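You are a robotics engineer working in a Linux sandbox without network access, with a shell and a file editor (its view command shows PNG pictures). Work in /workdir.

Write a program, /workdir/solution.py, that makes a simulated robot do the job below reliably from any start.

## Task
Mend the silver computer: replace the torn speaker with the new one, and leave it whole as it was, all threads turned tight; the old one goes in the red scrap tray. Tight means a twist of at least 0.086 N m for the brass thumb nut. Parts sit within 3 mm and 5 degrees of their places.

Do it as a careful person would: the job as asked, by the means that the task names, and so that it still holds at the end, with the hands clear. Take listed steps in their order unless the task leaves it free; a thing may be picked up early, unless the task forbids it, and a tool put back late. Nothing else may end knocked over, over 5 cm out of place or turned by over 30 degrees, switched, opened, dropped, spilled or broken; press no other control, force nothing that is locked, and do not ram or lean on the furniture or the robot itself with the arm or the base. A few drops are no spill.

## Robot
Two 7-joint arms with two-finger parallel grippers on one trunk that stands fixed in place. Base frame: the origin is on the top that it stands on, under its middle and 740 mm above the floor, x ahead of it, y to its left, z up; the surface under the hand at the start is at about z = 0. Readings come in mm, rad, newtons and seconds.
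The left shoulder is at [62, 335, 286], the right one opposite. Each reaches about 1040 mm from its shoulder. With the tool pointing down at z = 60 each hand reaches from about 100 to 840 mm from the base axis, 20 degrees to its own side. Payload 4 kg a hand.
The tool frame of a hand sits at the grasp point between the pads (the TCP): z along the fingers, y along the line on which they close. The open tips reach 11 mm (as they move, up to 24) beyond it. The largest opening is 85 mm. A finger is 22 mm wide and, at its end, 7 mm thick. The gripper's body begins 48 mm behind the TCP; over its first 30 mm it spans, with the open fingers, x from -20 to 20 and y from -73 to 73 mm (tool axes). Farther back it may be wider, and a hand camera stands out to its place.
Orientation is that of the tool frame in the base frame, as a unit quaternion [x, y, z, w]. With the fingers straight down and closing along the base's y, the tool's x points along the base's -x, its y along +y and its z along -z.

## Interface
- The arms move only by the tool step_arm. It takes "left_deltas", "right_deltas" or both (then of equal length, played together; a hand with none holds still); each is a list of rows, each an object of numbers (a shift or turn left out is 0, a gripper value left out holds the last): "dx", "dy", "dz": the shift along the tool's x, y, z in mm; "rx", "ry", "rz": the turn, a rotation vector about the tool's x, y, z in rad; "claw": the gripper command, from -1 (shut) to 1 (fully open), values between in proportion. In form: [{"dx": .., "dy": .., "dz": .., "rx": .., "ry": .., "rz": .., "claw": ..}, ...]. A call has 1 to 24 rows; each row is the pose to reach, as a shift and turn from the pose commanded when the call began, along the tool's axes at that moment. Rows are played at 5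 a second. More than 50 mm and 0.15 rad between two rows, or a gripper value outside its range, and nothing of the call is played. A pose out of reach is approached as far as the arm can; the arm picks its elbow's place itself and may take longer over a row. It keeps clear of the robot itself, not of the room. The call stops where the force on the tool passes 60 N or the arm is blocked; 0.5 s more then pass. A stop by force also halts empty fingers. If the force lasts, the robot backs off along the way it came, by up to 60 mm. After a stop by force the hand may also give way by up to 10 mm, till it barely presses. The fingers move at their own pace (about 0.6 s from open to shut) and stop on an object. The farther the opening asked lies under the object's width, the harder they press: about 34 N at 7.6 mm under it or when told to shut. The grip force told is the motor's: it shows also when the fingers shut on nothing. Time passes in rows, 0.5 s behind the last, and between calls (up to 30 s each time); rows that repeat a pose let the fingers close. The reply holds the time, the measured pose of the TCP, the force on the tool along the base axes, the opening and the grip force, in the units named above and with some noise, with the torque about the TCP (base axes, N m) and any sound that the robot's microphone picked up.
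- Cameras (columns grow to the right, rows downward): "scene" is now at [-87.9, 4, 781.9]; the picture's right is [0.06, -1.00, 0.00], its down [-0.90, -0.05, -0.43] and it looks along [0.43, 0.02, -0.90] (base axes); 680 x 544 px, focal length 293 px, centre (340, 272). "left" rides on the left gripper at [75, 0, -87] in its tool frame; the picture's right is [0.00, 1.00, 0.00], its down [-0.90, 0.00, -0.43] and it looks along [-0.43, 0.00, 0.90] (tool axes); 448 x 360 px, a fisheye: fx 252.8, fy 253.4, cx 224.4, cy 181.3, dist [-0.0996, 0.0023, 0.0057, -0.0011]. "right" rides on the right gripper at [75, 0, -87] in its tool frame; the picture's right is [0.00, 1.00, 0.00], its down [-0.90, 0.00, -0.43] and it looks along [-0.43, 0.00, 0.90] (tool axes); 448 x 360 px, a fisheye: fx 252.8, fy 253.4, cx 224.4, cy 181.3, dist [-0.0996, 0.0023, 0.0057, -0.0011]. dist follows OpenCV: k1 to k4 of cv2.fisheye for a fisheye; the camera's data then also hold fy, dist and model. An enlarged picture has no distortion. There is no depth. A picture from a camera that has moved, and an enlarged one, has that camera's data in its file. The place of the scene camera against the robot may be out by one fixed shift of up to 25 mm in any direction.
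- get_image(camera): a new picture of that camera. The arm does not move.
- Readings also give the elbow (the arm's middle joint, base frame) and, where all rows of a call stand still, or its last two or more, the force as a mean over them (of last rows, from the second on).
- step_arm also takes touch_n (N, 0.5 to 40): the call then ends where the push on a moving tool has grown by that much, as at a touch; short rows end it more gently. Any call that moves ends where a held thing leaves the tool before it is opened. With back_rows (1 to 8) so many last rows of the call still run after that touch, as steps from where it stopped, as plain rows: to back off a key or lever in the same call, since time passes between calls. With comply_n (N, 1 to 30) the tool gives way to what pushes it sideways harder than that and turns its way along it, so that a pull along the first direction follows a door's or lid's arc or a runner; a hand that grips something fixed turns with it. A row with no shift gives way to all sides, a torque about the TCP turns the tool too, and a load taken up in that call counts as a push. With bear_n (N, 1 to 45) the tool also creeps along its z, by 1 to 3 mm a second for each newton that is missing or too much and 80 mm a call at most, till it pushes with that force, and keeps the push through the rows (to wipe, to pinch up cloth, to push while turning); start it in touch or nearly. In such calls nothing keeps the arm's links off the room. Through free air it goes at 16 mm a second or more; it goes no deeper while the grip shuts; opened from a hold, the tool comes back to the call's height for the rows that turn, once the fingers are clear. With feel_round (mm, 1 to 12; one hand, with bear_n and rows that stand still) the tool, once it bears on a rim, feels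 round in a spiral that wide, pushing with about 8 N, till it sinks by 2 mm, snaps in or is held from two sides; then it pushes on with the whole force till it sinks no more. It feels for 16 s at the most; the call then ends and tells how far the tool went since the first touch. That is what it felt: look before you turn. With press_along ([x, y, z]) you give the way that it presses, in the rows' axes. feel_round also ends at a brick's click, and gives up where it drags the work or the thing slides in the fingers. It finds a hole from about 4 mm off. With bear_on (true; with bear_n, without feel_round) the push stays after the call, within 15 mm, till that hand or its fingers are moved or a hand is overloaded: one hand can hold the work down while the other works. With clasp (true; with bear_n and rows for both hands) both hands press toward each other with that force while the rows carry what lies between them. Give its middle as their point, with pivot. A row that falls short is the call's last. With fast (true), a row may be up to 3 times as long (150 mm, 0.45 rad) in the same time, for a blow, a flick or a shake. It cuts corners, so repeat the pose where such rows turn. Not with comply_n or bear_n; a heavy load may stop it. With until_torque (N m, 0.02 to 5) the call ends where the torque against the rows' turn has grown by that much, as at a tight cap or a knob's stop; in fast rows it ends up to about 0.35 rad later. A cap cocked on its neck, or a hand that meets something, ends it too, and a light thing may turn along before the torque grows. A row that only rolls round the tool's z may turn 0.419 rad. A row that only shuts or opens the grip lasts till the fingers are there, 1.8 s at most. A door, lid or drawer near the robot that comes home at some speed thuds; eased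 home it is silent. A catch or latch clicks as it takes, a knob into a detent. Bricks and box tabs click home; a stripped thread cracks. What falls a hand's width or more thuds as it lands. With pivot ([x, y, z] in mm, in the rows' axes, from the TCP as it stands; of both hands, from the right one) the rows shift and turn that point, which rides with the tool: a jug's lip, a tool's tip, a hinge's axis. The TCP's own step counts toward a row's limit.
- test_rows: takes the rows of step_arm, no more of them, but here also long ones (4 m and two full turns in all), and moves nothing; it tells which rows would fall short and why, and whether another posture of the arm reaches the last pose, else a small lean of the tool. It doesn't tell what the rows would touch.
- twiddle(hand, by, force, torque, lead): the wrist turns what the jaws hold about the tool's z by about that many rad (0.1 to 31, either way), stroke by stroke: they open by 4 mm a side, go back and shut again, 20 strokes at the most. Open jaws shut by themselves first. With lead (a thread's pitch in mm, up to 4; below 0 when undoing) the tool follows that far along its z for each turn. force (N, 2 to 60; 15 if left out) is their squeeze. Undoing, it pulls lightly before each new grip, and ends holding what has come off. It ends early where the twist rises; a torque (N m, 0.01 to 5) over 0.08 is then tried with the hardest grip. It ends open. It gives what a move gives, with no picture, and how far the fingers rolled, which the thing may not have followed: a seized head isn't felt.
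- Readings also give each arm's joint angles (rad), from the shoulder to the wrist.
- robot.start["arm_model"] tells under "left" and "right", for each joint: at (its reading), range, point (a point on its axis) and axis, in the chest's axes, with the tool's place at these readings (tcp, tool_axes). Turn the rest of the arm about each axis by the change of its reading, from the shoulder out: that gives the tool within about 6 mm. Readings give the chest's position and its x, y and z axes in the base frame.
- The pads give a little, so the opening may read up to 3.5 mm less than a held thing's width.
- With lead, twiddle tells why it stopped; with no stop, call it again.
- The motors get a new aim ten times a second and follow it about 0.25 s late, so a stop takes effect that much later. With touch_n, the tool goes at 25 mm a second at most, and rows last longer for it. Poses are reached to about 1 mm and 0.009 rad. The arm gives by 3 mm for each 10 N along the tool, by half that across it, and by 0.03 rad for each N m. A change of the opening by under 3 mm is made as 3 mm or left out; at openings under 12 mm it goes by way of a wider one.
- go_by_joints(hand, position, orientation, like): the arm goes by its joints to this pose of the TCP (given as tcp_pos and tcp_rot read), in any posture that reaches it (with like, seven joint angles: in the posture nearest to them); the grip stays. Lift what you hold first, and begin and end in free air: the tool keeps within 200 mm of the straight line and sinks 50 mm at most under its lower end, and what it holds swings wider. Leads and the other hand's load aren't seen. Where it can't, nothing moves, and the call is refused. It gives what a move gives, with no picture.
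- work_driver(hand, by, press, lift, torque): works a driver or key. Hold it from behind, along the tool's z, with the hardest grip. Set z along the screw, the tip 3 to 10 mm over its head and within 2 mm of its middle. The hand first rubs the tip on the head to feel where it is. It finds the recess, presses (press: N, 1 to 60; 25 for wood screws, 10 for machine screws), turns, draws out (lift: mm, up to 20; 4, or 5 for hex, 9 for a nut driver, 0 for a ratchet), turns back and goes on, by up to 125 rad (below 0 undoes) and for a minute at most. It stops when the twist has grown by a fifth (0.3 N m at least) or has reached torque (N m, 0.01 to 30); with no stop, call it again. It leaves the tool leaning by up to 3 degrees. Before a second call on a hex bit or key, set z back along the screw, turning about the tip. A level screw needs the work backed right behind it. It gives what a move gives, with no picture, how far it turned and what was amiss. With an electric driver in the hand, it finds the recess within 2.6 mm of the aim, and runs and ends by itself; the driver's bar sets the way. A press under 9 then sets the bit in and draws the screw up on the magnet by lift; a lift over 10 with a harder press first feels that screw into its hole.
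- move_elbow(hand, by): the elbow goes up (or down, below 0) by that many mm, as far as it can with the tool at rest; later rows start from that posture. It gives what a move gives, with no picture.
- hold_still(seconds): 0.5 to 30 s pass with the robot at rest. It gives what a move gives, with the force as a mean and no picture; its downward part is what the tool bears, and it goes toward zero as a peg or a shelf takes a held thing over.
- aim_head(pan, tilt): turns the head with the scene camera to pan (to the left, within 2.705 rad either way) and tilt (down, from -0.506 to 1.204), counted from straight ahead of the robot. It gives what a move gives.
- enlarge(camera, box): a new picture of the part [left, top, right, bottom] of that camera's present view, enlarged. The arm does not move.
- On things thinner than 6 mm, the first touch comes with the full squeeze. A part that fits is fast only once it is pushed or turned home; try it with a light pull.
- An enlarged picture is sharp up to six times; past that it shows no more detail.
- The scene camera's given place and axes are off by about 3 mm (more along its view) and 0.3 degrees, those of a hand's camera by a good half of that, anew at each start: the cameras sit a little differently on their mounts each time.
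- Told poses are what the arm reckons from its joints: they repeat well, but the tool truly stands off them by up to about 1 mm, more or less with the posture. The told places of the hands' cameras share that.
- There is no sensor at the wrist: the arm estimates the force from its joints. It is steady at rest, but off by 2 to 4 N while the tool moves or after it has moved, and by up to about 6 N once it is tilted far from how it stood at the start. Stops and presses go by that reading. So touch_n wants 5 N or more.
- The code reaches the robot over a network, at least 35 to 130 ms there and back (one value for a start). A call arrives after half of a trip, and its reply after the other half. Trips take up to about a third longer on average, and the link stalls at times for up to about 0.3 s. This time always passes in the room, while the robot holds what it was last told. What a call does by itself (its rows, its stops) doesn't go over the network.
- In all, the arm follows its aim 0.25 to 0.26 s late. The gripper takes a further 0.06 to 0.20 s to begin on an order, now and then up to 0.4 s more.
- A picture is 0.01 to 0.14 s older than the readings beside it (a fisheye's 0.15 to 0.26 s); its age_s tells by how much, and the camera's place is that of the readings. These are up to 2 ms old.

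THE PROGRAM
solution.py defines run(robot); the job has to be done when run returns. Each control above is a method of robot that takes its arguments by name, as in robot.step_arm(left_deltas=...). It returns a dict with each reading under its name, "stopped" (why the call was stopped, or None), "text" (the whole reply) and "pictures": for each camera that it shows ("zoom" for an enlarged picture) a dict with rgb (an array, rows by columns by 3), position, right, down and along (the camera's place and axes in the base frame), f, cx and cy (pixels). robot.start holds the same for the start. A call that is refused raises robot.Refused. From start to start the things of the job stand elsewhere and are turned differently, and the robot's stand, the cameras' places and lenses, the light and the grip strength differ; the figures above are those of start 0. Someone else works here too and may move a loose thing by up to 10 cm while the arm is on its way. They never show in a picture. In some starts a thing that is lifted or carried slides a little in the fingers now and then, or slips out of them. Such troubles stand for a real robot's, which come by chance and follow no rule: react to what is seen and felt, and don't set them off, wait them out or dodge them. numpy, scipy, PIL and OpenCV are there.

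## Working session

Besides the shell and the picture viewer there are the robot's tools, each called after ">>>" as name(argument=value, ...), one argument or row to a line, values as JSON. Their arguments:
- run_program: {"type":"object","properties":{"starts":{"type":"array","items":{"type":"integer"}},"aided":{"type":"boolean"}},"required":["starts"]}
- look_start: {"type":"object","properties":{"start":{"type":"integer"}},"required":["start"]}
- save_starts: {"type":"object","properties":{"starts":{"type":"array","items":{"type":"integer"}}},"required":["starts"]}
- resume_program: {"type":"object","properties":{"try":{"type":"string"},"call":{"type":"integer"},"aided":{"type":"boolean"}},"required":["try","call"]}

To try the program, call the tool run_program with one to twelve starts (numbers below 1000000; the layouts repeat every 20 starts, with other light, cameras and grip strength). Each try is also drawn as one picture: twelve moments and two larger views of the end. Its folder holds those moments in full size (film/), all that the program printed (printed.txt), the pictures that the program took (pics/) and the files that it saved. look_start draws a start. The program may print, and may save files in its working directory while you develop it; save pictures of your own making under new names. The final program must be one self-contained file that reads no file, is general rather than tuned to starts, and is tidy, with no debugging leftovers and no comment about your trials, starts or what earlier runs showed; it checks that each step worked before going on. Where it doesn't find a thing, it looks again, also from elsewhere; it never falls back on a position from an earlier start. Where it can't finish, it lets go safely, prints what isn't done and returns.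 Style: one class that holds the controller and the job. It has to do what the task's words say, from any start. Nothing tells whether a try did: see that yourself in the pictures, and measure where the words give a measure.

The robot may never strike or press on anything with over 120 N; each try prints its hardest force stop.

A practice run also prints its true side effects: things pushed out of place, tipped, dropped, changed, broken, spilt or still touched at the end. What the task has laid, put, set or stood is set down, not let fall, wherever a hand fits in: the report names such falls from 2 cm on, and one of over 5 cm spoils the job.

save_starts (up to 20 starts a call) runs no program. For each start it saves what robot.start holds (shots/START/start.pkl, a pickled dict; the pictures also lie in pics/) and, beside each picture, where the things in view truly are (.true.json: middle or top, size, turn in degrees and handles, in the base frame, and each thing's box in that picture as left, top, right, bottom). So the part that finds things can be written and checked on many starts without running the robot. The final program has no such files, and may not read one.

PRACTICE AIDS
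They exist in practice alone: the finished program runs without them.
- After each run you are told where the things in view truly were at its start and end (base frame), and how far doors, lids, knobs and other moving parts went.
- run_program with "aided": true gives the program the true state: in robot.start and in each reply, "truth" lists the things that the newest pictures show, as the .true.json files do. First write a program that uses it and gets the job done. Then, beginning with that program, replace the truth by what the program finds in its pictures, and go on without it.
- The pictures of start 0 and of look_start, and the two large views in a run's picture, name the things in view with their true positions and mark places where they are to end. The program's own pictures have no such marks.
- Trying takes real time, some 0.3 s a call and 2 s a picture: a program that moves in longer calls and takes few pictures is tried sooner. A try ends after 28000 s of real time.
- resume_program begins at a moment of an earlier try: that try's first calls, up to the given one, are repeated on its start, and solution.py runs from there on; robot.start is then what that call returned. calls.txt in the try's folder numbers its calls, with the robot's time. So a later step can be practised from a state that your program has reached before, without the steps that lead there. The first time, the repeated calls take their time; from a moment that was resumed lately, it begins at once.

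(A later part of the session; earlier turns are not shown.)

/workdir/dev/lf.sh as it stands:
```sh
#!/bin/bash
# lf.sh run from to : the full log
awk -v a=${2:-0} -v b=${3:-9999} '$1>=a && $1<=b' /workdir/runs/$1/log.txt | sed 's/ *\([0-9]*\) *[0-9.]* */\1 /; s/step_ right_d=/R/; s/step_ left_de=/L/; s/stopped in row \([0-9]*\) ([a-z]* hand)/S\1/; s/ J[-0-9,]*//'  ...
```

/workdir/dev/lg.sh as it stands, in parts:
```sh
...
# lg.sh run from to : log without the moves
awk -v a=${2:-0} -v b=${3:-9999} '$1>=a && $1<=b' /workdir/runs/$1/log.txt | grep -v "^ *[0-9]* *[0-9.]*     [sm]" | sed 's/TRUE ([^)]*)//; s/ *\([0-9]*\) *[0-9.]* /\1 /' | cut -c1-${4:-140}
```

>>> run_program(
  starts=[44,46,52,58],
  aided=true,
)

```text
start 44: the program ran to its end; ended at 610 s after 344 calls; force stops 0; side effects: none; picture: runs/023_start44/film.png
truly, at the start (base frame, mm): new speaker middle [153.0, -98.0, 14.0], turned -74.0 degrees; speaker bracket middle [201.0, 180.0, 30.0], turned -90.0 degrees; brass thumb nut middle [153.0, 180.0, 33.0], turned -90.0 degrees; brass thumb nut middle [249.0, 180.0, 33.0], turned -90.0 degrees; green speaker guard middle [216.0, 111.0, 23.0], turned -90.0 degrees; white speaker link middle [237.0, 233.0, 30.0], turned -90.0 degrees; torn speaker middle [202.0, 165.0, 20.0], turned -90.0 degrees; red scrap tray top [386.0, -91.0, 12.0], turned -90.0 degrees; red scrap tray middle [386.0, -91.0, 18.0], turned -90.0 degrees; speaker leaflet middle [575.0, 246.0, 133.0], turned -88.0 degrees; silver computer middle [259.0, 239.0, 22.0], turned -90.0 degrees; repair work board middle [301.0, 209.0, 4.0], turned -90.0 degrees
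truly, at the end (base frame, mm): new speaker middle [153.0, -98.0, 14.0], turned -74.0 degrees; speaker bracket middle [201.0, 181.0, 31.0], turned -90.0 degrees; brass thumb nut middle [153.0, 180.0, 33.0], turned -90.0 degrees; brass thumb nut middle [284.0, -91.0, 15.0], turned 20.0 degrees; green speaker guard middle [538.0, -184.0, 6.0], turned -90.0 degrees; white speaker link middle [509.0, -249.0, 4.0], turned -90.0 degrees; torn speaker middle [203.0, 165.0, 20.0], turned -90.0 degrees; red scrap tray top [386.0, -91.0, 12.0], turned -90.0 degrees; red scrap tray middle [386.0, -91.0, 18.0], turned -90.0 degrees; purple cloth middle [325.0, 760.0, 14.0], its own corners [[207.0, 811.0, 12.0], [230.0, 702.0, 1.0], [376.0, 662.0, 1.0], [414.0, 871.0, 1.0]], 34% lying open; repair work board middle [301.0, 209.0, 4.0], turned -90.0 degrees; speaker leaflet middle [575.0, 246.0, 133.0], turned -88.0 degrees; silver computer middle [259.0, 240.0, 22.0], turned -90.0 degrees
 was stopped on its way.
Trouble: the right hand was stopped on its way.
Trouble: the right hand was stopped on its way.
Trouble: the right hand was stopped on its way.
Trouble: the right hand was stopped on its way.
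Trouble: the right hand was stopped on its way.
Trouble: the right hand was stopped on its way.
Trouble: the right hand was stopped on its way.
Trouble: the right hand was stopped on its way.
Trouble: the right hand was stopped on its way.
Trouble: the right hand was stopped on its way.
Trouble: the right hand was stopped on its way.
Trouble: the right hand was stopped on its way.
Trouble: the right hand was stopped on its way.
Trouble: the right hand was stopped on its way.
Trouble: the right hand was stopped on its way.
Trouble: the right hand was stopped on its way.
Trouble: the right hand was stopped on its way.
Trouble: the right hand was stopped on its way.
Trouble: the right hand was stopped on its way.
Trouble: the right hand was stopped on its way.
Trouble: the right hand was stopped on its way.
Trouble: the right hand was stopped on its way.
Trouble: the right hand was stopped on its way.
Trouble: the right hand was stopped on its way.
Trouble: the right hand was stopped on its way.
Trouble: the right hand was stopped on its way.
Trouble: the right hand was stopped on its way.
Trouble: the right hand was stopped on its way.
Trouble: the right hand was stopped on its way.
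Trouble: the right hand was stopped on its way.
Trouble: the right hand was stopped on its way.
Trouble: the right hand was stopped on its way.
Trouble: the right hand was stopped on its way.
Trouble: the right hand was stopped on its way.
Trouble: the right hand was stopped on its way.
Trouble: the right hand was stopped on its way.
Trouble: the right hand was stopped on its way.
Trouble: the right hand was stopped on its way.
Trouble: the right hand was stopped on its way.
Trouble: the right hand was stopped on its way.
Trouble: the right hand was stopped on its way.
Trouble: the right hand was stopped on its way.
Trouble: the right hand was stopped on its way.
Trouble: the right hand was stopped on its way.
Trouble: the right hand was stopped on its way.
Trouble: the right hand was stopped on its way.
Trouble: the right hand was stopped on its way.
Trouble: the right hand was stopped on its way.
Trouble: the right hand was stopped on its way.
Trouble: the right hand did not get where it was to go.
Trouble: the right hand was stopped on its way.
calls 344 real 783

start 46: the program ran to its end; ended at 609 s after 355 calls; force stops 0; side effects: none; picture: runs/023_start46/film.png
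truly, at the start (base frame, mm): new speaker middle [198.0, -134.0, 14.0], turned -71.0 degrees; speaker bracket middle [251.0, 130.0, 30.0], turned -90.0 degrees; brass thumb nut middle [203.0, 130.0, 33.0], turned -90.0 degrees; brass thumb nut middle [299.0, 130.0, 33.0], turned -90.0 degrees; green speaker guard middle [266.0, 61.0, 23.0], turned -90.0 degrees; white speaker link middle [287.0, 183.0, 30.0], turned -90.0 degrees; torn speaker middle [253.0, 115.0, 20.0], turned -90.0 degrees; red scrap tray top [436.0, -141.0, 12.0], turned -90.0 degrees; red scrap tray middle [436.0, -141.0, 18.0], turned -90.0 degrees; speaker leaflet middle [617.0, 170.0, 133.0], turned -90.0 degrees; silver computer middle [309.0, 189.0, 22.0], turned -90.0 degrees; repair work board middle [351.0, 159.0, 4.0], turned -90.0 degrees
truly, at the end (base frame, mm): new speaker middle [198.0, -134.0, 14.0], turned -71.0 degrees; speaker bracket middle [251.0, 131.0, 31.0], turned -90.0 degrees; brass thumb nut middle [203.0, 130.0, 33.0], turned -90.0 degrees; brass thumb nut middle [331.0, -142.0, 15.0], turned 20.0 degrees; green speaker guard middle [586.0, -237.0, 6.0], turned -90.0 degrees; white speaker link middle [539.0, -196.0, 16.0], turned -90.0 degrees; torn speaker middle [253.0, 115.0, 20.0], turned -90.0 degrees; red scrap tray top [436.0, -141.0, 12.0], turned -90.0 degrees; red scrap tray middle [436.0, -141.0, 18.0], turned -90.0 degrees; repair work board middle [351.0, 159.0, 4.0], turned -90.0 degrees; purple cloth middle [375.0, 710.0, 14.0], its own corners [[257.0, 761.0, 12.0], [280.0, 652.0, 1.0], [426.0, 612.0, 1.0], [464.0, 821.0, 1.0]], 34% lying open; silver computer middle [309.0, 189.0, 22.0], turned -90.0 degrees; speaker leaflet middle [653.0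, 212.0, 133.0], turned -90.0 degrees

Trouble: the right hand did not get where it was to go.
Trouble: the right hand did not get where it was to go.
Trouble: the right hand did not get where it was to go.
Trouble: the right hand did not get where it was to go.
Trouble: the right hand did not get where it was to go.
Trouble: the right hand did not get where it was to go.
Trouble: the right hand did not get where it was to go.
Trouble: the right hand did not get where it was to go.
Trouble: the right hand did not get where it was to go.
Trouble: the right hand did not get where it was to go.
Trouble: the right hand was stopped on its way.
Trouble: the right hand was stopped on its way.
Trouble: the right hand was stopped on its way.
Trouble: the right hand was stopped on its way.
Trouble: the right hand was stopped on its way.
Trouble: the right hand was stopped on its way.
Trouble: the right hand was stopped on its way.
Trouble: the right hand was stopped on its way.
Trouble: the right hand was stopped on its way.
Trouble: the right hand was stopped on its way.
Trouble: the right hand was stopped on its way.
Trouble: the right hand was stopped on its way.
Trouble: the right hand did not get where it was to go.
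Trouble: the right hand did not get where it was to go.
Trouble: the right hand did not get where it was to go.
Trouble: the right hand did not get where it was to go.
Trouble: the right hand did not get where it was to go.
Trouble: the right hand did not get where it was to go.
Trouble: the right hand did not get where it was to go.
Trouble: the right hand did not get where it was to go.
Trouble: the right hand did not get where it was to go.
Trouble: the right hand did not get where it was to go.
Trouble: the right hand did not get where it was to go.
Trouble: the right hand did not get where it was to go.
Trouble: the right hand did not get where it was to go.
Trouble: the right hand did not get where it was to go.
Trouble: the right hand did not get where it was to go.
Trouble: the right hand did not get where it was to go.
Trouble: the right hand did not get where it was to go.
Trouble: the right hand did not get where it was to go.
Trouble: the right hand did not get where it was to go.
Trouble: the right hand did not get where it was to go.
Trouble: the right hand did not get where it was to go.
Trouble: the right hand did not get where it was to go.
Trouble: the right hand did not get where it was to go.
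Trouble: the right hand did not get where it was to go.
calls 355 real 773

start 52: the program ran to its end; ended at 493 s after 248 calls; force stops 0; side effects: none; picture: runs/023_start52/film.png
truly, at the start (base frame, mm): new speaker middle [151.0, -143.0, 14.0], turned 62.0 degrees; speaker bracket middle [201.0, 130.0, 30.0], turned -90.0 degrees; brass thumb nut middle [153.0, 130.0, 33.0], turned -90.0 degrees; brass thumb nut middle [249.0, 130.0, 33.0], turned -90.0 degrees; green speaker guard middle [216.0, 61.0, 23.0], turned -90.0 degrees; white speaker link middle [237.0, 183.0, 30.0], turned -90.0 degrees; torn speaker middle [203.0, 115.0, 20.0], turned -90.0 degrees; red scrap tray top [386.0, -141.0, 12.0], turned -90.0 degrees; red scrap tray middle [386.0, -141.0, 18.0], turned -90.0 degrees; speaker leaflet middle [567.0, 170.0, 133.0], turned -90.0 degrees; silver computer middle [259.0, 189.0, 22.0], turned -90.0 degrees; repair work board middle [301.0, 159.0, 4.0], turned -90.0 degrees
truly, at the end (base frame, mm): new speaker middle [151.0, -143.0, 14.0], turned 62.0 degrees; speaker bracket middle [201.0, 131.0, 31.0], turned -90.0 degrees; brass thumb nut middle [153.0, 130.0, 33.0], turned -90.0 degrees; brass thumb nut middle [281.0, -134.0, 13.0], turned -180.0 degrees; green speaker guard middle [538.0, -233.0, 6.0], turned -90.0 degrees; white speaker link middle [508.0, -300.0, 4.0], turned -90.0 degrees; torn speaker middle [203.0, 115.0, 20.0], turned -90.0 degrees; red scrap tray top [386.0, -141.0, 12.0], turned -90.0 degrees; red scrap tray middle [386.0, -141.0, 18.0], turned -90.0 degrees; speaker leaflet middle [567.0, 170.0, 133.0], turned -90.0 degrees; purple cloth middle [325.0, 710.0, 14.0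], its own corners [[207.0, 761.0, 12.0], [230.0, 652.0, 1.0], [376.0, 612.0, 1.0], [414.0, 821.0, 1.0]], 34% lying open; repair work board middle [301.0, 159.0, 4.0], turned -90.0 degrees; silver computer middle [259.0, 190.0, 22.0], turned -90.0 degrees
pped on its way.
Trouble: the right hand was stopped on its way.
Trouble: the right hand did not get where it was to go.
Trouble: row 1 steps farther than a row can; nothing moved.
Trouble: the right hand was stopped on its way.
Trouble: the right hand was stopped on its way.
Trouble: the right hand was stopped on its way.
Trouble: the right hand was stopped on its way.
Trouble: the right hand was stopped on its way.
Trouble: the right hand was stopped on its way.
Trouble: the right hand was stopped on its way.
Trouble: the right hand was stopped on its way.
Trouble: the right hand was stopped on its way.
Trouble: the right hand was stopped on its way.
Trouble: the right hand was stopped on its way.
Trouble: the far thumb nut is not where it was.
Trouble: row 1 steps farther than a row can; nothing moved.
Trouble: the right hand did not get where it was to go.
Trouble: the right hand did not get where it was to go.
Trouble: the right hand did not get where it was to go.
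Trouble: the right hand did not get where it was to go.
Trouble: the right hand was stopped on its way.
Trouble: the right hand was stopped on its way.
Trouble: the right hand was stopped on its way.
Trouble: the right hand was stopped on its way.
Trouble: the right hand was stopped on its way.
Trouble: the right hand was stopped on its way.
Trouble: the right hand was stopped on its way.
Trouble: the right hand was stopped on its way.
Trouble: the right hand was stopped on its way.
Trouble: the right hand was stopped on its way.
Trouble: the right hand was stopped on its way.
Trouble: the right hand was stopped on its way.
Trouble: the right hand was stopped on its way.
Trouble: the right hand was stopped on its way.
Trouble: the right hand was stopped on its way.
Trouble: the right hand was stopped on its way.
Trouble: the right hand was stopped on its way.
Trouble: the right hand was stopped on its way.
Trouble: the right hand was stopped on its way.
Trouble: the right hand was stopped on its way.
Trouble: the right hand was stopped on its way.
Trouble: the right hand was stopped on its way.
Trouble: the right hand was stopped on its way.
Trouble: the right hand was stopped on its way.
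Trouble: the right hand was stopped on its way.
Trouble: the right hand was stopped on its way.
Trouble: the right hand was stopped on its way.
Trouble: the right hand was stopped on its way.
Trouble: the right hand was stopped on its way.
Trouble: the right hand was stopped on its way.
calls 248 real 662

start 58: the program ran to its end; ended at 475 s after 375 calls; force stops 0; side effects: none; picture: runs/023_start58/film.png
truly, at the start (base frame, mm): new speaker middle [172.0, -198.0, 14.0], turned 78.0 degrees; speaker bracket middle [201.0, 80.0, 30.0], turned -90.0 degrees; brass thumb nut middle [153.0, 80.0, 33.0], turned -90.0 degrees; brass thumb nut middle [249.0, 80.0, 33.0], turned -90.0 degrees; green speaker guard middle [216.0, 11.0, 23.0], turned -90.0 degrees; white speaker link middle [237.0, 133.0, 30.0], turned -90.0 degrees; torn speaker middle [203.0, 65.0, 20.0], turned -90.0 degrees; red scrap tray top [386.0, -191.0, 12.0], turned -90.0 degrees; speaker leaflet middle [574.0, 117.0, 133.0], turned -90.0 degrees; silver computer middle [259.0, 139.0, 22.0], turned -90.0 degrees; repair work board middle [301.0, 109.0, 4.0], turned -90.0 degrees; red scrap tray middle [386.0, -191.0, 18.0], turned -90.0 degrees
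truly, at the end (base frame, mm): new speaker middle [172.0, -198.0, 14.0], turned 78.0 degrees; speaker bracket middle [201.0, 80.0, 30.0], turned -90.0 degrees; brass thumb nut middle [153.0, 80.0, 33.0], turned -90.0 degrees; brass thumb nut middle [249.0, 80.0, 33.0], turned -90.0 degrees; green speaker guard middle [216.0, 11.0, 23.0], turned -90.0 degrees; white speaker link middle [237.0, 133.0, 30.0], turned -90.0 degrees; torn speaker middle [203.0, 65.0, 20.0], turned -90.0 degrees; red scrap tray top [386.0, -191.0, 12.0], turned -90.0 degrees; red scrap tray middle [386.0, -191.0, 18.0], turned -90.0 degrees; purple cloth middle [325.0, 660.0, 14.0], its own corners [[207.0, 711.0, 12.0], [230.0, 602.0, 1.0], [376.0, 562.0, 1.0], [414.0, 771.0, 1.0]], 34% lying open; speaker leaflet middle [574.0, 117.0, 133.0], turned -90.0 degrees
mething on the way to the guard.
Trouble: the fingers met something on the way to the guard.
Trouble: the fingers met something on the way to the guard.
Trouble: the fingers met something on the way to the guard.
Trouble: the fingers met something on the way to the guard.
Trouble: the fingers met something on the way to the far thumb nut.
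Trouble: the fingers met something on the way to the far thumb nut.
Trouble: the fingers met something on the way to the far thumb nut.
Trouble: the fingers met something on the way to the far thumb nut.
Trouble: the fingers met something on the way to the far thumb nut.
Trouble: the fingers met something on the way to the far thumb nut.
Trouble: the fingers met something on the way to the far thumb nut.
Trouble: the fingers met something on the way to the far thumb nut.
Trouble: the fingers met something on the way to the far thumb nut.
Trouble: the fingers met something on the way to the far thumb nut.
Trouble: the fingers met something on the way to the far thumb nut.
Trouble: the fingers met something on the way to the far thumb nut.
Trouble: the fingers met something on the way to the far thumb nut.
Trouble: the fingers met something on the way to the far thumb nut.
Trouble: the fingers met something on the way to the far thumb nut.
Trouble: the fingers met something on the way to the far thumb nut.
Trouble: the fingers met something on the way to the far thumb nut.
Trouble: the fingers met something on the way to the far thumb nut.
Trouble: the fingers met something on the way to the far thumb nut.
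Trouble: the fingers met something on the way to the far thumb nut.
Trouble: the fingers met something on the way to the far thumb nut.
Trouble: the fingers met something on the way to the far thumb nut.
Trouble: the fingers met something on the way to the far thumb nut.
Trouble: the fingers met something on the way to the far thumb nut.
Trouble: the fingers did not close on the link.
Trouble: the fingers did not close on the link.
Trouble: the fingers did not close on the link.
Trouble: the fingers did not close on the link.
Trouble: the fingers did not close on the link.
Trouble: the fingers did not close on the link.
Trouble: the fingers did not close on the link.
Trouble: the fingers did not close on the link.
Trouble: the fingers did not close on the link.
Trouble: the fingers did not close on the link.
Trouble: the fingers did not close on the link.
Trouble: the fingers did not close on the link.
calls 375 real 482
```

```bash
cd /workdir; dev/lf.sh 023_start58 0 30 170 | grep -v cpu | head -42
```

```text
0 ===== survey real 0
1 L3 (426.7,170.5,284.5 y-0.1 t0.1) F [0.0, 0.0, 0.0] o 85.0 sw-15 ey353 
2 L22 (399.6,539.7,350.2 y150.1 t0.2) F [1.8, -0.5, 1.2] o 85.0 sw-2 ey384 
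3 L1 (399.6,539.9,350.3 y150.0 t0.1) F [1.9, -0.5, 1.4] o 85.0 sw-2 ey384 
4 move_ hand=left by=300 (399.6,539.8,350.3 y150.0 t0.1) F [1.8, -0.5, 1.3] o 85.0 sw-2 ey384 left hand out of reach, approached as far as the arm can: row 1
5 R19 (190.8,145.0,170.4 y-90.2 t0.2) F [-0.8, -0.4, -0.5] o 85.0 sw22 ey-134 
7 R6 (261.5,75.0,170.3 y-90.0 t0.2) F [-0.8, 0.7, 0.5] o 85.0 sw20 ey-192 
8 v1 sight computer (201.3,132.3,3.1 y0.2 t0.0) seen 1.00 match 0.70 TRUE (201.0,80.0,0.0 y-0.0 t0.0) tilt 0 ERR 0.3 52.3 3.1 0.2
9 R15 (220.7,132.6,85.0 y0.1 t0.2) F [-0.3, 0.9, 1.2] o 85.0 sw39 ey-122 
10 v2 spot computer (199.5,133.0,-1.0 y0.2 t0.0) seen 0.94 match 0.62 TRUE (201.0,80.0,0.0 y-0.0 t0.0) tilt 0 ERR -1.5 53.0 -1.0 0.2
11 R22 (184.4,132.8,85.1 y-158.2 t0.3) F [0.0, 0.4, 0.3] o 85.0 sw8 ey-91 
12 R5 (179.5,133.1,84.9 y-179.5 t0.3) F [-0.3, 1.2, 0.5] o 85.0 sw4 ey-85 
13 v3 spot computer (204.9,131.5,-1.6 y0.2 t0.1) seen 0.93 match 0.72 TRUE (201.0,80.0,0.0 y-0.0 t0.0) tilt 0 ERR 3.9 51.5 -1.6 0.2
14 R15 (202.3,112.3,84.4 y-89.6 t0.2) F [-1.3, -0.1, -0.9] o 85.0 sw21 ey-118 
15 v4 spot computer (202.1,130.4,0.1 y0.2 t0.0) seen 0.81 match 0.77 TRUE (201.0,80.0,0.0 y-0.0 t0.0) tilt 0 ERR 1.1 50.4 0.1 0.2
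15 ===== seek scrap tray new speaker real 31
16 R6 (202.5,112.2,84.3 y30.3 t0.2) F [0.5, 1.3, 0.3] o 85.0 sw75 ey-129 
17 move_ hand=right by=300 (202.4,112.1,84.4 y30.3 t0.1) F [-0.7, 0.2, 0.2] o 85.0 sw2 ey-95 right hand out of reach, approached as far as the arm can: row 1
18 R6 (202.2,112.3,84.9 y-90.8 t0.2) F [1.3, 0.4, -0.2] o 85.0 sw-39 ey-27 
19 R10 (247.1,-103.0,170.0 y-90.3 t0.1) F [-0.2, 0.3, 1.0] o 85.0 sw-25 ey-182 
21 R6 (318.4,-172.0,170.0 y-90.3 t0.1) F [-0.9, 0.6, -0.8] o 85.0 sw-24 ey-179 
22 v6 sight scrap tray (385.6,-188.9,13.1 y0.2 t0.0) seen 0.90 match 0.96 TRUE (386.0,-191.0,8.0 y-0.0 t0.0) tilt 0 ERR -0.4 2.1 5.1 0.2
22 v6 sight new speaker (172.5,-197.1,12.1 y167.4 t1.5) seen 1.00 match 0.70 TRUE (172.0,-198.0,8.0 y168.0 t0.0) tilt 0 ERR 0.4 1.0 4.1 -0.6
22 ===== take_off link real 47
23 R15 (238.1,184.8,73.1 y-89.8 t0.2) F [-0.7, 0.3, 0.0] o 42.3 sw-42 ey15 
24 v7 spot computer (201.5,125.9,0.0 y0.2 t0.0) seen 0.55 match 0.85 TRUE (201.0,80.0,0.0 y-0.0 t0.0) tilt 0 ERR 0.5 45.9 0.0 0.2
25 R3 (237.0,179.5,73.4 y-89.8 t0.0) F [-0.6, 0.3, -0.3] o 42.3 sw-42 ey13 
26 R2 touch_n=8 (237.0,178.8,63.2 y-89.8 t0.1) F [-1.6, 0.4, 0.0] o 42.3 sw-41 ey16 
27 R8 touch_n=6 (236.7,179.5,51.7 y-89.8 t0.2) F [-0.9, 1.0, 0.1] o 42.3 sw-41 ey20 
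27 lower gap 0.5 off [-0.6  0.6]
28 R1 (236.8,179.6,51.6 y-89.8 t0.2) F [-1.0, 1.0, 0.1] o 0.0 sw-41 ey20 
29 R1 (236.8,179.6,51.6 y-89.8 t0.2) F [-1.0, 1.0, 0.2] o 42.3 sw-41 ey20 
29 !!!!! RuntimeError('the fingers did not close on the link')
30 R5 touch_n=15 (236.7,179.4,73.4 y-89.8 t0.2) F [0.1, 1.6, -0.1] o 42.3 sw-42 ey13 
```

```bash
cd /workdir; for r in 44 46; do n=$(grep -m1 "===== turn" runs/023_start$r/log.txt | awk '{print $1}'); awk -v a=$n '$1>=a+5 && $1<=a+22' runs/023_start$r/log.txt | grep -v cpu | sed 's/ *\([0-9]*\) *[0-9.]* */\1 /; s/step_ right_d=/R/; s/stopped in row \([0-9]*\) ([a-z]* hand)/S\1/; s/TRUE ([^)]*)//' | cut -c1-260; echo; done
```

```text
214 R1 (452.5,-242.4,27.8 y-89.7 t17.0) F [1.7, -0.2, -0.6] o 14.0 sw-37 ey-54 J57,52,51,111,-34,41,100 
215 R6 touch_n=25 (452.8,-242.3,36.0 y-89.7 t17.0) F [-0.2, -1.7, -1.8] o 14.0 sw-37 ey-56 J58,51,52,111,-33,43,100 
216 R8 touch_n=15 (452.8,-242.3,72.9 y-89.7 t17.0) F [0.6, 0.0, -3.0] o 14.0 sw-37 ey-66 J59,47,55,110,-28,47,98 
217 R22 (332.0,-126.7,73.0 y160.5 t35.8) F [1.3, -1.9, -2.6] o 14.0 sw-32 ey-44 J105,44,52,138,-156,-7,73 
218 R12 (276.5,-72.2,73.4 y110.2 t59.7) F [0.0, -1.0, -2.7] o 14.0 sw-15 ey36 J87,61,19,90,-162,-81,29 
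219 R7 touch_n=8 (276.9,-73.5,42.1 y110.2 t59.9) F [0.4, -0.7, -1.6] o 14.0 sw-12 ey46 J85,64,14,89,-160,-80,24 
220 R11 touch_n=6 (277.0,-73.3,29.8 y110.2 t59.9) F [0.0, -1.6, 0.1] o 14.0 sw-11 ey50 J84,65,14,89,-160,-79,24 S11: TOUCH now lies on the row's line, as far along as the tool got
220 lower gap 0.0 off [ 0.2 -0.1]
221 R1 (276.9,-73.0,30.7 y110.3 t59.9) F [0.1, -0.8, -1.0] o 14.0 sw-11 ey50 J84,65,14,89,-160,-79,24 
222 R1 (276.9,-73.0,30.7 y110.3 t59.9) F [0.1, -0.7, -0.9] o 23.9 sw-11 ey50 J84,65,14,89,-160,-79,24 
223 R9 touch_n=15 (276.9,-73.0,73.0 y110.3 t59.8) F [-0.1, -2.0, -2.4] o 23.9 sw-10 ey32 J84,60,13,90,-159,-82,25 
224 R22 (255.1,-58.4,144.1 y-132.6 t15.8) F [0.2, -1.5, 0.0] o 85.1 sw10 ey-301 J22,14,-40,135,-147,-23,138 
225 R10 (247.2,-52.8,170.2 y-90.2 t0.1) F [1.7, -2.0, 0.5] o 85.1 sw49 ey-327 J3,42,-83,117,-133,-66,163 
227 R6 (293.9,-99.7,170.8 y-89.7 t0.5) F [1.2, 0.0, 0.6] o 85.1 sw60 ey-391 J-9,50,-92,118,-127,-74,166 the right forearm leant on something, up to 32 N|stops so far: 1|S5: the arm was blocked (forearm on something outside); the commanded pose is now the measu
227 !!!!! RuntimeError('the right hand was stopped on its way')
228 R5 (247.9,-53.4,169.9 y-90.4 t0.1) F [2.4, -0.7, -0.5] o 85.1 sw57 ey-328 J3,48,-89,117,-129,-72,157 the right forearm leant on something, up to 12 N|stops so far: 1
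230 R6 (292.3,-87.2,169.9 y-89.7 t0.3) F [1.3, -2.3, -0.2] o 85.1 sw60 ey-378 J-7,50,-91,117,-127,-74,165 the right forearm leant on something, up to 29 N|stops so far: 2|S5: the arm was blocked (forearm on something outside); the commanded pose is now the mea
230 !!!!! RuntimeError('the right hand was stopped on its way')
231 R4 (246.9,-52.7,170.0 y-89.7 t0.2) F [3.1, -1.0, -0.4] o 85.1 sw57 ey-327 J3,48,-89,117,-129,-72,157 stops so far: 2

197 R1 (499.9,-295.9,27.3 y-90.4 t16.9) F [-0.1, -1.1, 1.9] o 14.0 sw-54 ey-32 J54,62,66,105,-50,53,120 
198 R6 touch_n=25 (499.5,-295.6,35.8 y-90.4 t16.9) F [0.0, -1.5, 0.0] o 14.0 sw-54 ey-33 J54,61,67,105,-49,53,120 
199 R8 touch_n=15 (499.9,-295.3,73.0 y-90.4 t16.8) F [-0.8, -0.6, -0.9] o 14.0 sw-55 ey-37 J56,58,70,104,-45,57,119 
200 R22 (380.2,-178.7,73.3 y159.6 t36.1) F [-0.6, -0.5, 0.6] o 14.0 sw15 ey-185 J37,36,-24,141,-84,-49,11 
201 R12 (326.3,-123.4,73.2 y109.8 t59.9) F [0.0, -1.6, 0.7] o 14.0 sw16 ey-27 J58,59,-18,96,-136,-89,7 
202 R7 touch_n=8 (326.0,-124.9,40.6 y109.8 t59.9) F [-0.6, -0.7, 2.7] o 14.0 sw16 ey-14 J58,63,-17,96,-135,-86,5 
203 R10 touch_n=6 (325.7,-124.7,29.7 y109.8 t59.9) F [-0.5, -0.5, 3.4] o 14.0 sw17 ey-9 J58,65,-17,95,-134,-85,4 S10: TOUCH now lies on the row's line, as far along as the tool got
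203 lower gap -0.1 off [-0.2 -0.1]
204 R1 (325.4,-124.5,30.5 y109.8 t59.9) F [-0.3, -0.7, 2.2] o 14.0 sw17 ey-10 J58,65,-17,95,-134,-85,4 
205 R1 (325.5,-124.5,30.5 y109.8 t59.9) F [-0.4, -0.6, 2.4] o 24.1 sw17 ey-10 J58,65,-17,95,-134,-85,4 
206 R9 touch_n=15 (325.7,-125.0,73.6 y109.8 t59.9) F [-0.5, -1.2, 1.0] o 24.1 sw16 ey-28 J58,59,-18,97,-136,-88,7 
207 R22 (304.2,-109.8,143.9 y-132.9 t16.1) F [0.2, -1.4, -0.8] o 85.0 sw40 ey-418 J-19,34,-83,135,-115,-41,118 
208 R10 (295.7,-104.3,169.6 y-90.2 t0.2) F [0.4, -1.4, -0.7] o 85.0 sw61 ey-398 J-10,50,-92,118,-127,-74,166 
210 R6 (330.2,-123.0,172.9 y-89.4 t0.7) F [0.1, -1.2, 0.4] o 85.0 sw70 ey-426 J-14,57,-98,116,-123,-82,169 the right forearm leant on something, up to 51 N|hardest press of base, trunk or arm so far: 46 N|stops so far: 1|S4: the arm was blocked (forearm on som
210 !!!!! RuntimeError('the right hand was stopped on its way')
211 R4 (295.8,-104.4,170.1 y-89.9 t0.3) F [1.3, -0.9, -0.9] o 85.0 sw67 ey-398 J-9,55,-97,118,-124,-80,162 hardest press of base, trunk or arm so far: 46 N|stops so far: 1
213 R6 (330.6,-123.8,172.2 y-88.8 t0.6) F [0.5, -1.7, -0.4] o 85.0 sw70 ey-426 J-14,57,-98,116,-122,-83,169 the right forearm leant on something, up to 45 N|hardest press of base, trunk or arm so far: 46 N|stops so far: 2|S4: the arm was blocked (forearm on so
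213 !!!!! RuntimeError('the right hand was stopped on its way')
214 R4 (296.0,-104.7,170.3 y-89.8 t0.2) F [1.0, -1.0, -0.3] o 85.0 sw68 ey-398 J-9,55,-97,118,-124,-80,162 hardest press of base, trunk or arm so far: 46 N|stops so far: 2
```

```bash
cd /workdir && ls && wc -l src/* && cat src/a_head.py src/b_geo.py src/c_things.py
```

```text
dev
old
pics
runs
shots
solution.py
src
start0
   13 src/a_head.py
  109 src/b_geo.py
  144 src/c_things.py
  218 src/d_vis.py
  666 src/e_job.py
 1150 total
"""Replaces the torn speaker of the silver computer with the new one.

Every thing is known by its edges and is found by fitting them to the pictures of a hand camera.
Lengths are in mm, poses are 4 x 4 matrices in the base frame, and turns are in degrees unless
they go to the robot.
"""
import re
from types import SimpleNamespace

import cv2
import numpy as np
from scipy.spatial.transform import Rotation

# ---------------------------------------------------------------- poses


def frame(x=0.0, y=0.0, z=0.0, yaw=0.0):
    """The pose of a level thing."""
    return rigid((x, y, z), (0, 0, np.radians(yaw)))


def rigid(shift, turn=(0, 0, 0)):
    """The pose made of a shift and a rotation vector."""
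    pose = np.eye(4)
    pose[:3, :3] = Rotation.from_rotvec(turn).as_matrix()
    pose[:3, 3] = shift
    return pose


def turn_of(pose):
    return Rotation.from_matrix(pose[:3, :3]).as_rotvec()


def yaw_of(pose):
    """The turn about the vertical; the y axis tells it for a level thing and for the tool alike."""
    return np.degrees(np.arctan2(-pose[0, 1], pose[1, 1]))


def tilt_of(pose):
    return np.degrees(np.arccos(min(1.0, abs(pose[2, 2]))))


def wrap(angle, period=360.0):
    return (angle + period / 2) % period - period / 2


def carry(pose, points):
    return np.asarray(points, float) @ pose[:3, :3].T + pose[:3, 3]


def raised(pose, by):
    return frame(z=by) @ pose


def at_height(pose, z):
    return raised(pose, z - pose[2, 3])


def levelled(pose, z):
    return frame(pose[0, 3], pose[1, 3], z, yaw_of(pose))


def apart(a, b):
    """The level distance between two poses."""
    return np.linalg.norm(a[:2, 3] - b[:2, 3])


def unit(vectors):
    return vectors / np.linalg.norm(vectors, axis=-1, keepdims=True)


def tip(opening):
    """How far the fingertips reach beyond the TCP: they swing outward on links as they shut."""
    return np.sqrt(57.15 ** 2 - (opening / 2 - 5) ** 2) - 32.6


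inv = np.linalg.inv
DOWN = np.diag([-1.0, 1.0, -1.0, 1.0])

# ---------------------------------------------------------------- shapes
# A shape is an array of edge samples: x, y, top, foot, the outward normal's x and y, and shade.
# Each sample is a bit of an upright wall. What outlines it is its foot while it faces the camera
# and its top while it faces away; a mark on a flat face has both at one height.

DARK, LIGHT, EITHER = 1, -1, 0


def wall(x0, y0, x1, y1, top, foot, shade=EITHER, pitch=2.0):
    """A straight edge with the thing on its left."""
    start, run = np.array([x0, y0], float), np.array([x1 - x0, y1 - y0], float)
    count = max(1, round(np.linalg.norm(run) / pitch))
    normal = unit(np.array([run[1], -run[0]]))
    return np.array([[*(start + run * (i + 0.5) / count), top, foot, *normal, shade] for i in range(count)])


def ring(x, y, radius, top, foot, shade=EITHER, pitch=1.5, arc=(0, 360)):
    """A round edge; a hole has a radius below zero."""
    count = max(3, round(abs(radius) * np.radians(arc[1] - arc[0]) / pitch))
    angles = np.radians(arc[0] + (arc[1] - arc[0]) * (np.arange(count) + 0.5) / count)
    return np.array([[x + abs(radius) * c, y + abs(radius) * s, top, foot, np.sign(radius) * c, np.sign(radius) * s,
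                      shade] for c, s in zip(np.cos(angles), np.sin(angles))])


def block(x0, y0, x1, y1, top, foot, shade=EITHER, corner=1.0, pitch=2.0):
    """The four sides of a box, without its corners."""
    return np.vstack([wall(*ends, top, foot, shade, pitch) for ends in (
        (x0 + corner, y0, x1 - corner, y0), (x1, y0 + corner, x1, y1 - corner),
        (x1 - corner, y1, x0 + corner, y1), (x0, y1 - corner, x0, y0 + corner))])


def shifted(shape, by):
    return shape + [by[0], by[1], by[2], by[2], 0, 0, 0]


def size_of(shape):
    return np.abs(shape[:, :2]).max()


def corners_of(shape):
    return np.vstack([shape[:, :3], shape[:, [0, 1, 3]]])


# ---------------------------------------------------------------- the things
# The computer's frame lies on the bench under the middle between its two studs, with x toward its
# main board. A part's frame lies under its middle, with the computer's axes when it is in its seat.


def edges(*walls, shade=EITHER):
    return np.vstack([wall(*row, shade) for row in walls])


CASE = np.vstack([
    edges((62, 94, 62, 14, 14.4, 14.4), (62, 10, 62, -76, 17.5, 14.2), (61.9, -83, 61.9, -109, 14.7, 14.7),
          (-53, 87, 50, 86.9, 24, 14.3), (53.5, 91, 53.5, 130, 23.5, 14.9), shade=DARK),
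    edges((-61.7, 130, -61.8, -109, 24.3, 8.5), (-48, -121.5, 55, -121.5, 24.9, 8),
          (-15.1, -36.4, -15.1, -67.4, 18.9, 18.4), (45, -67.4, 45, -36.4, 18.9, 13.6)),
    edges((37, 44.9, 51, 44.9, 25.5, 25.5), (51, 60.9, 37, 60.9, 25.5, 25.5), (52, 46, 52, 60, 25.5, 25.5),
          shade=LIGHT),
    ring(-48, 0, 4, 24.8, 24.8, LIGHT), ring(48, 0, 4, 24.8, 24.8, LIGHT)])
SPEAKER = shifted(np.vstack([
    edges((28.1, 77.6, 20.7, 74.3, 24.7, 17), (20.5, 70.7, 23, 60.7, 24.7, 18.1), (23.3, 57.6, 25.4, 20.6, 24.8, 18.1),
          (21.7, 16.2, -24.2, 20.1, 24.8, 17.2), (-34.5, 9.6, -34.5, -3.4, 25.2, 16.7),
          (-24.3, -18, -9.2, -20, 23.7, 21.1), (-4.8, -24.4, -5, -87.4, 24, 19.8), (-2.3, -106.7, 17.7, -109.5, 24, 22),
          (21.9, -92.4, 22.8, -76.4, 24.1, 21.3), (24.9, -72.3, 34.8, -73.4, 23.9, 21.3),
          (37.6, -70.4, 37.6, -50.4, 24, 20), (34.4, -7.4, 34.5, 5.6, 25.1, 17.5), (33.9, 14.6, 32.4, 40.6, 25.2, 19.5),
          (32, 43.6, 29.9, 74.6, 25.4, 19.1), shade=DARK),
    ring(14.1, -41.3, 15.2, 24.9, 24.9, LIGHT, 3), ring(14.1, -41.3, 11.6, 24.9, 24.9, DARK, 3),
    block(-30.2, 7.9, -2.2, 17, 25.4, 25.4, LIGHT)]), (-1.7, 16, -15))
SLOTS = 9.3 * np.arange(8) - 32.55
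GUARD = np.vstack([block(-28.4, -40.85, 28.4, 40.85, 11.5, 9.3, corner=3)]
                  + [wall(-17 * side, y + 3.45 * side, 17 * side, y + 3.45 * side, 11.5, 9.3, pitch=5)
                     for y in SLOTS for side in (-1, 1)])
LINK = block(-15.8, -7.9, 15.8, 7.9, 8.2, 0, pitch=1.5)
TOPPLED_LINK = block(-15.8, -4.1, 15.8, 4.1, 15.8, 0, pitch=1.2)
NUT = np.vstack([ring(0, 0, 7.55, 9, 0), ring(0, 0, 7.5, 9, 9), ring(0, 0, -2.3, 9, 9)])
TOPPLED_NUT = np.vstack(
    [wall(7.4 * side, -3.5 * side, 7.4 * side, 3.5 * side, 9.5, 5.5, pitch=0.8) for side in (-1, 1)]
    + [(7.5 * np.sin(angle), 4.5 * side, 7.5 + 7.5 * np.cos(angle), 7.5 - 7.5 * np.cos(angle), 0, side, EITHER)
       for angle in np.linspace(-0.9, 0.9, 13) for side in (-1, 1)])
BRACKET = np.vstack([piece for side in (-1, 1) for piece in (
    wall(24 * side, -6.4 * side, 40 * side, -6.4 * side, 2.4, 1.5),
    wall(40 * side, 6.4 * side, 24 * side, 6.4 * side, 2.4, 1.5),
    wall(20 * side, 6.25 * side, -20 * side, 6.25 * side, 8.2, 1.5),
    ring(48 * side, 0, 6.9, 2.9, 0.1, arc=(-30 - 90 * side, 210 - 90 * side)), ring(48 * side, 0, -2.5, 2.9, 2.9))])
TRAY = block(-54.2, -114.2, 54.2, 114.2, 19.5, 0, LIGHT, corner=10, pitch=4)

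# A tint weighs the logarithms of red, green and blue, and adds a constant. A thing shows it at its spots.
RED, GREEN, BRASS, PALE = (1, -0.5, -0.5, 0), (-0.5, 1, -0.5, 0), (0, 1, -1, 0), (0, 0, 1, -4.25)

# A slack tells how far a fit may leave the pose it began at, along and about the thing's own axes.
LYING = (4, 4, 0.3, 0.002, 0.002, 0.06)
SHOWN = (3, 3, 3.0, 0.002, 0.002, 0.03)
LEFT = (2, 2, 1.0, 0.02, 0.02, 0.04)
FALLEN = (5, 5, 4.0, 0.1, 0.1, 0.1)

BOARD = 8.0
TRAY_FLOOR = 12.0
PITCH = 0.7
THREAD = 4.4
TIGHT = 0.14


def grid(xs, ys, z):
    return [(x, y, z) for x in xs for y in ys]


def pitched(angle):
    """A lean of the tool about the line of its grip; above zero, its camera goes up."""
    return rigid((0, 0, 0), (0, np.radians(angle), 0))


def make_hold(x, y, tips, yaw, width, opening=None, pitch=0):
    """A way to take a part: the fingertips' place and the tool's turn in its frame, and its width there."""
    pose = frame(x, y, tips, yaw) @ DOWN @ pitched(pitch) @ frame(z=-tip(width))
    return SimpleNamespace(pose=pose, width=width, opening=opening or width + 11)


def make_stance(shape, spin, spots, holds=()):
    """How a thing looks and may be taken when it lies on one of its sides.

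    Spin is half the turn after which it looks the same. The first hold is the one for its next step:
    into its seat, or over onto its next side.
    """
    return dict(shape=shape, spin=spin, spots=spots, holds=[make_hold(*hold) for hold in holds])


def make_thing(name, tint=None, least=0.55, **stances):
    """Least is how well a picture of it must match."""
    thing = SimpleNamespace(name=name, tint=tint, least=least, stances=stances, pose=None, lost=True, slack=LYING)
    set_stance(thing, 'upright')
    return thing


def set_stance(thing, stance):
    vars(thing).update(thing.stances[stance], stance=stance)


def make_part(name, seat, park, proud, **looks):
    """Seat and park, where it waits, are in the computer's frame.

    Proud is how far above its seat the part may come to rest before it is pushed or turned home.
    """
    part = make_thing(name, **looks)
    vars(part).update(seat=frame(*seat), park=frame(*park), proud=proud, seated=True, hold=None, held=None, misses=0,
                      fallen=False, tried=False)
    return part


def make_speaker(name, tint, park):
    holds = [(14.1, -43, 6.5, -90.5, 43, 53), (14.1, -43, 4, -90.5, 43), (-1.7, 17, 4, -90, 69),
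             (26, 58, 4, -85, 10), (6.5, -78, 6, -90, 27)]
    return make_part(name, (1.7, -16, 15), park, 1.5, tint=tint,
                     upright=make_stance(SPEAKER, 180, grid((-28, -18, -8), (26, 31), 10.4), holds))


def make_bracket():
    holds = [(x, 0, tips, -180, 12.8, 24) for x, tips in ((0, 2.3), (-14, 2.3), (14, 2.3), (-34, 0.5), (34, 0.5))]
    return make_part('bracket', (0, 0, 25.3), (300, -475), 1.5, tint=PALE,
                     upright=make_stance(BRACKET, 90, grid((-16, -8, 0, 8, 16), (-3, 3), 8.2), holds))


def make_nut(name, x, park):
    holds = [(0, 0, 1.7, -90, 14.5, 24)] + [(0, 0, 3, yaw, 14.5, 20) for yaw in (-180, -90, -135, -45)]
    side_holds = [(0, 4, 2, -90, 14.5, 24), (0, 0, 6, -180, 9, 18), (0, 0, 3.5, -90, 14.5, 20)]
    spots = grid((-3.5, 3.5), (-3.5, 3.5), 9)
    return make_part(name, (x, 0, 28), park, 5.9, tint=BRASS, upright=make_stance(NUT, 0, spots, holds),
                     upturned=make_stance(NUT, 0, spots, [(0, -2, 3.9, -90, 14.5, 24, -17)] + holds),
                     toppled=make_stance(TOPPLED_NUT, 90, grid((-3, 3), (-2, 2), 14.4), side_holds))


def make_guard():
    holds = [(0, y, tips, -90, 56.8, opening)
             for y, tips, opening in ((20.2, 6.3, 69), (0, 7, 66), (-25, 7, 66), (28, 8, 64))]
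    return make_part('guard', (15, -68.7, 17), (335, -365), 2.8, tint=GREEN,
                     upright=make_stance(GUARD, 90, grid((-25, 25), (-28, 0, 28), 11.5), holds))


def make_link():
    holds = [(0, 0, 2, -90, 31.6, 42), (0, 0, 2.5, -180, 15.8), (9, 0, 2.5, -180, 15.8, 22),
             (-9, 0, 2.5, -180, 15.8, 22), (0, 0, 3, -90, 31.6, 37)]
    side_holds = [(0, 4, 7, -90, 31.6, 42), (0, 0, 8, -180, 8.2)]
    spots = grid((-13, -6, 0, 6, 13), (-5, 5), 8.2)
    return make_part('link', (36, 52.85, 25.7), (305, -432), 2.6, tint=PALE, least=0.7,
                     upright=make_stance(LINK, 90, spots, holds),
                     upturned=make_stance(LINK, 90, spots, [(0, 0, 3.9, -90, 31.6, 42, -17)] + holds),
                     toppled=make_stance(TOPPLED_LINK, 90, grid((-13, -6, 0, 6, 13), (-2, 2), 15.8), side_holds))
```

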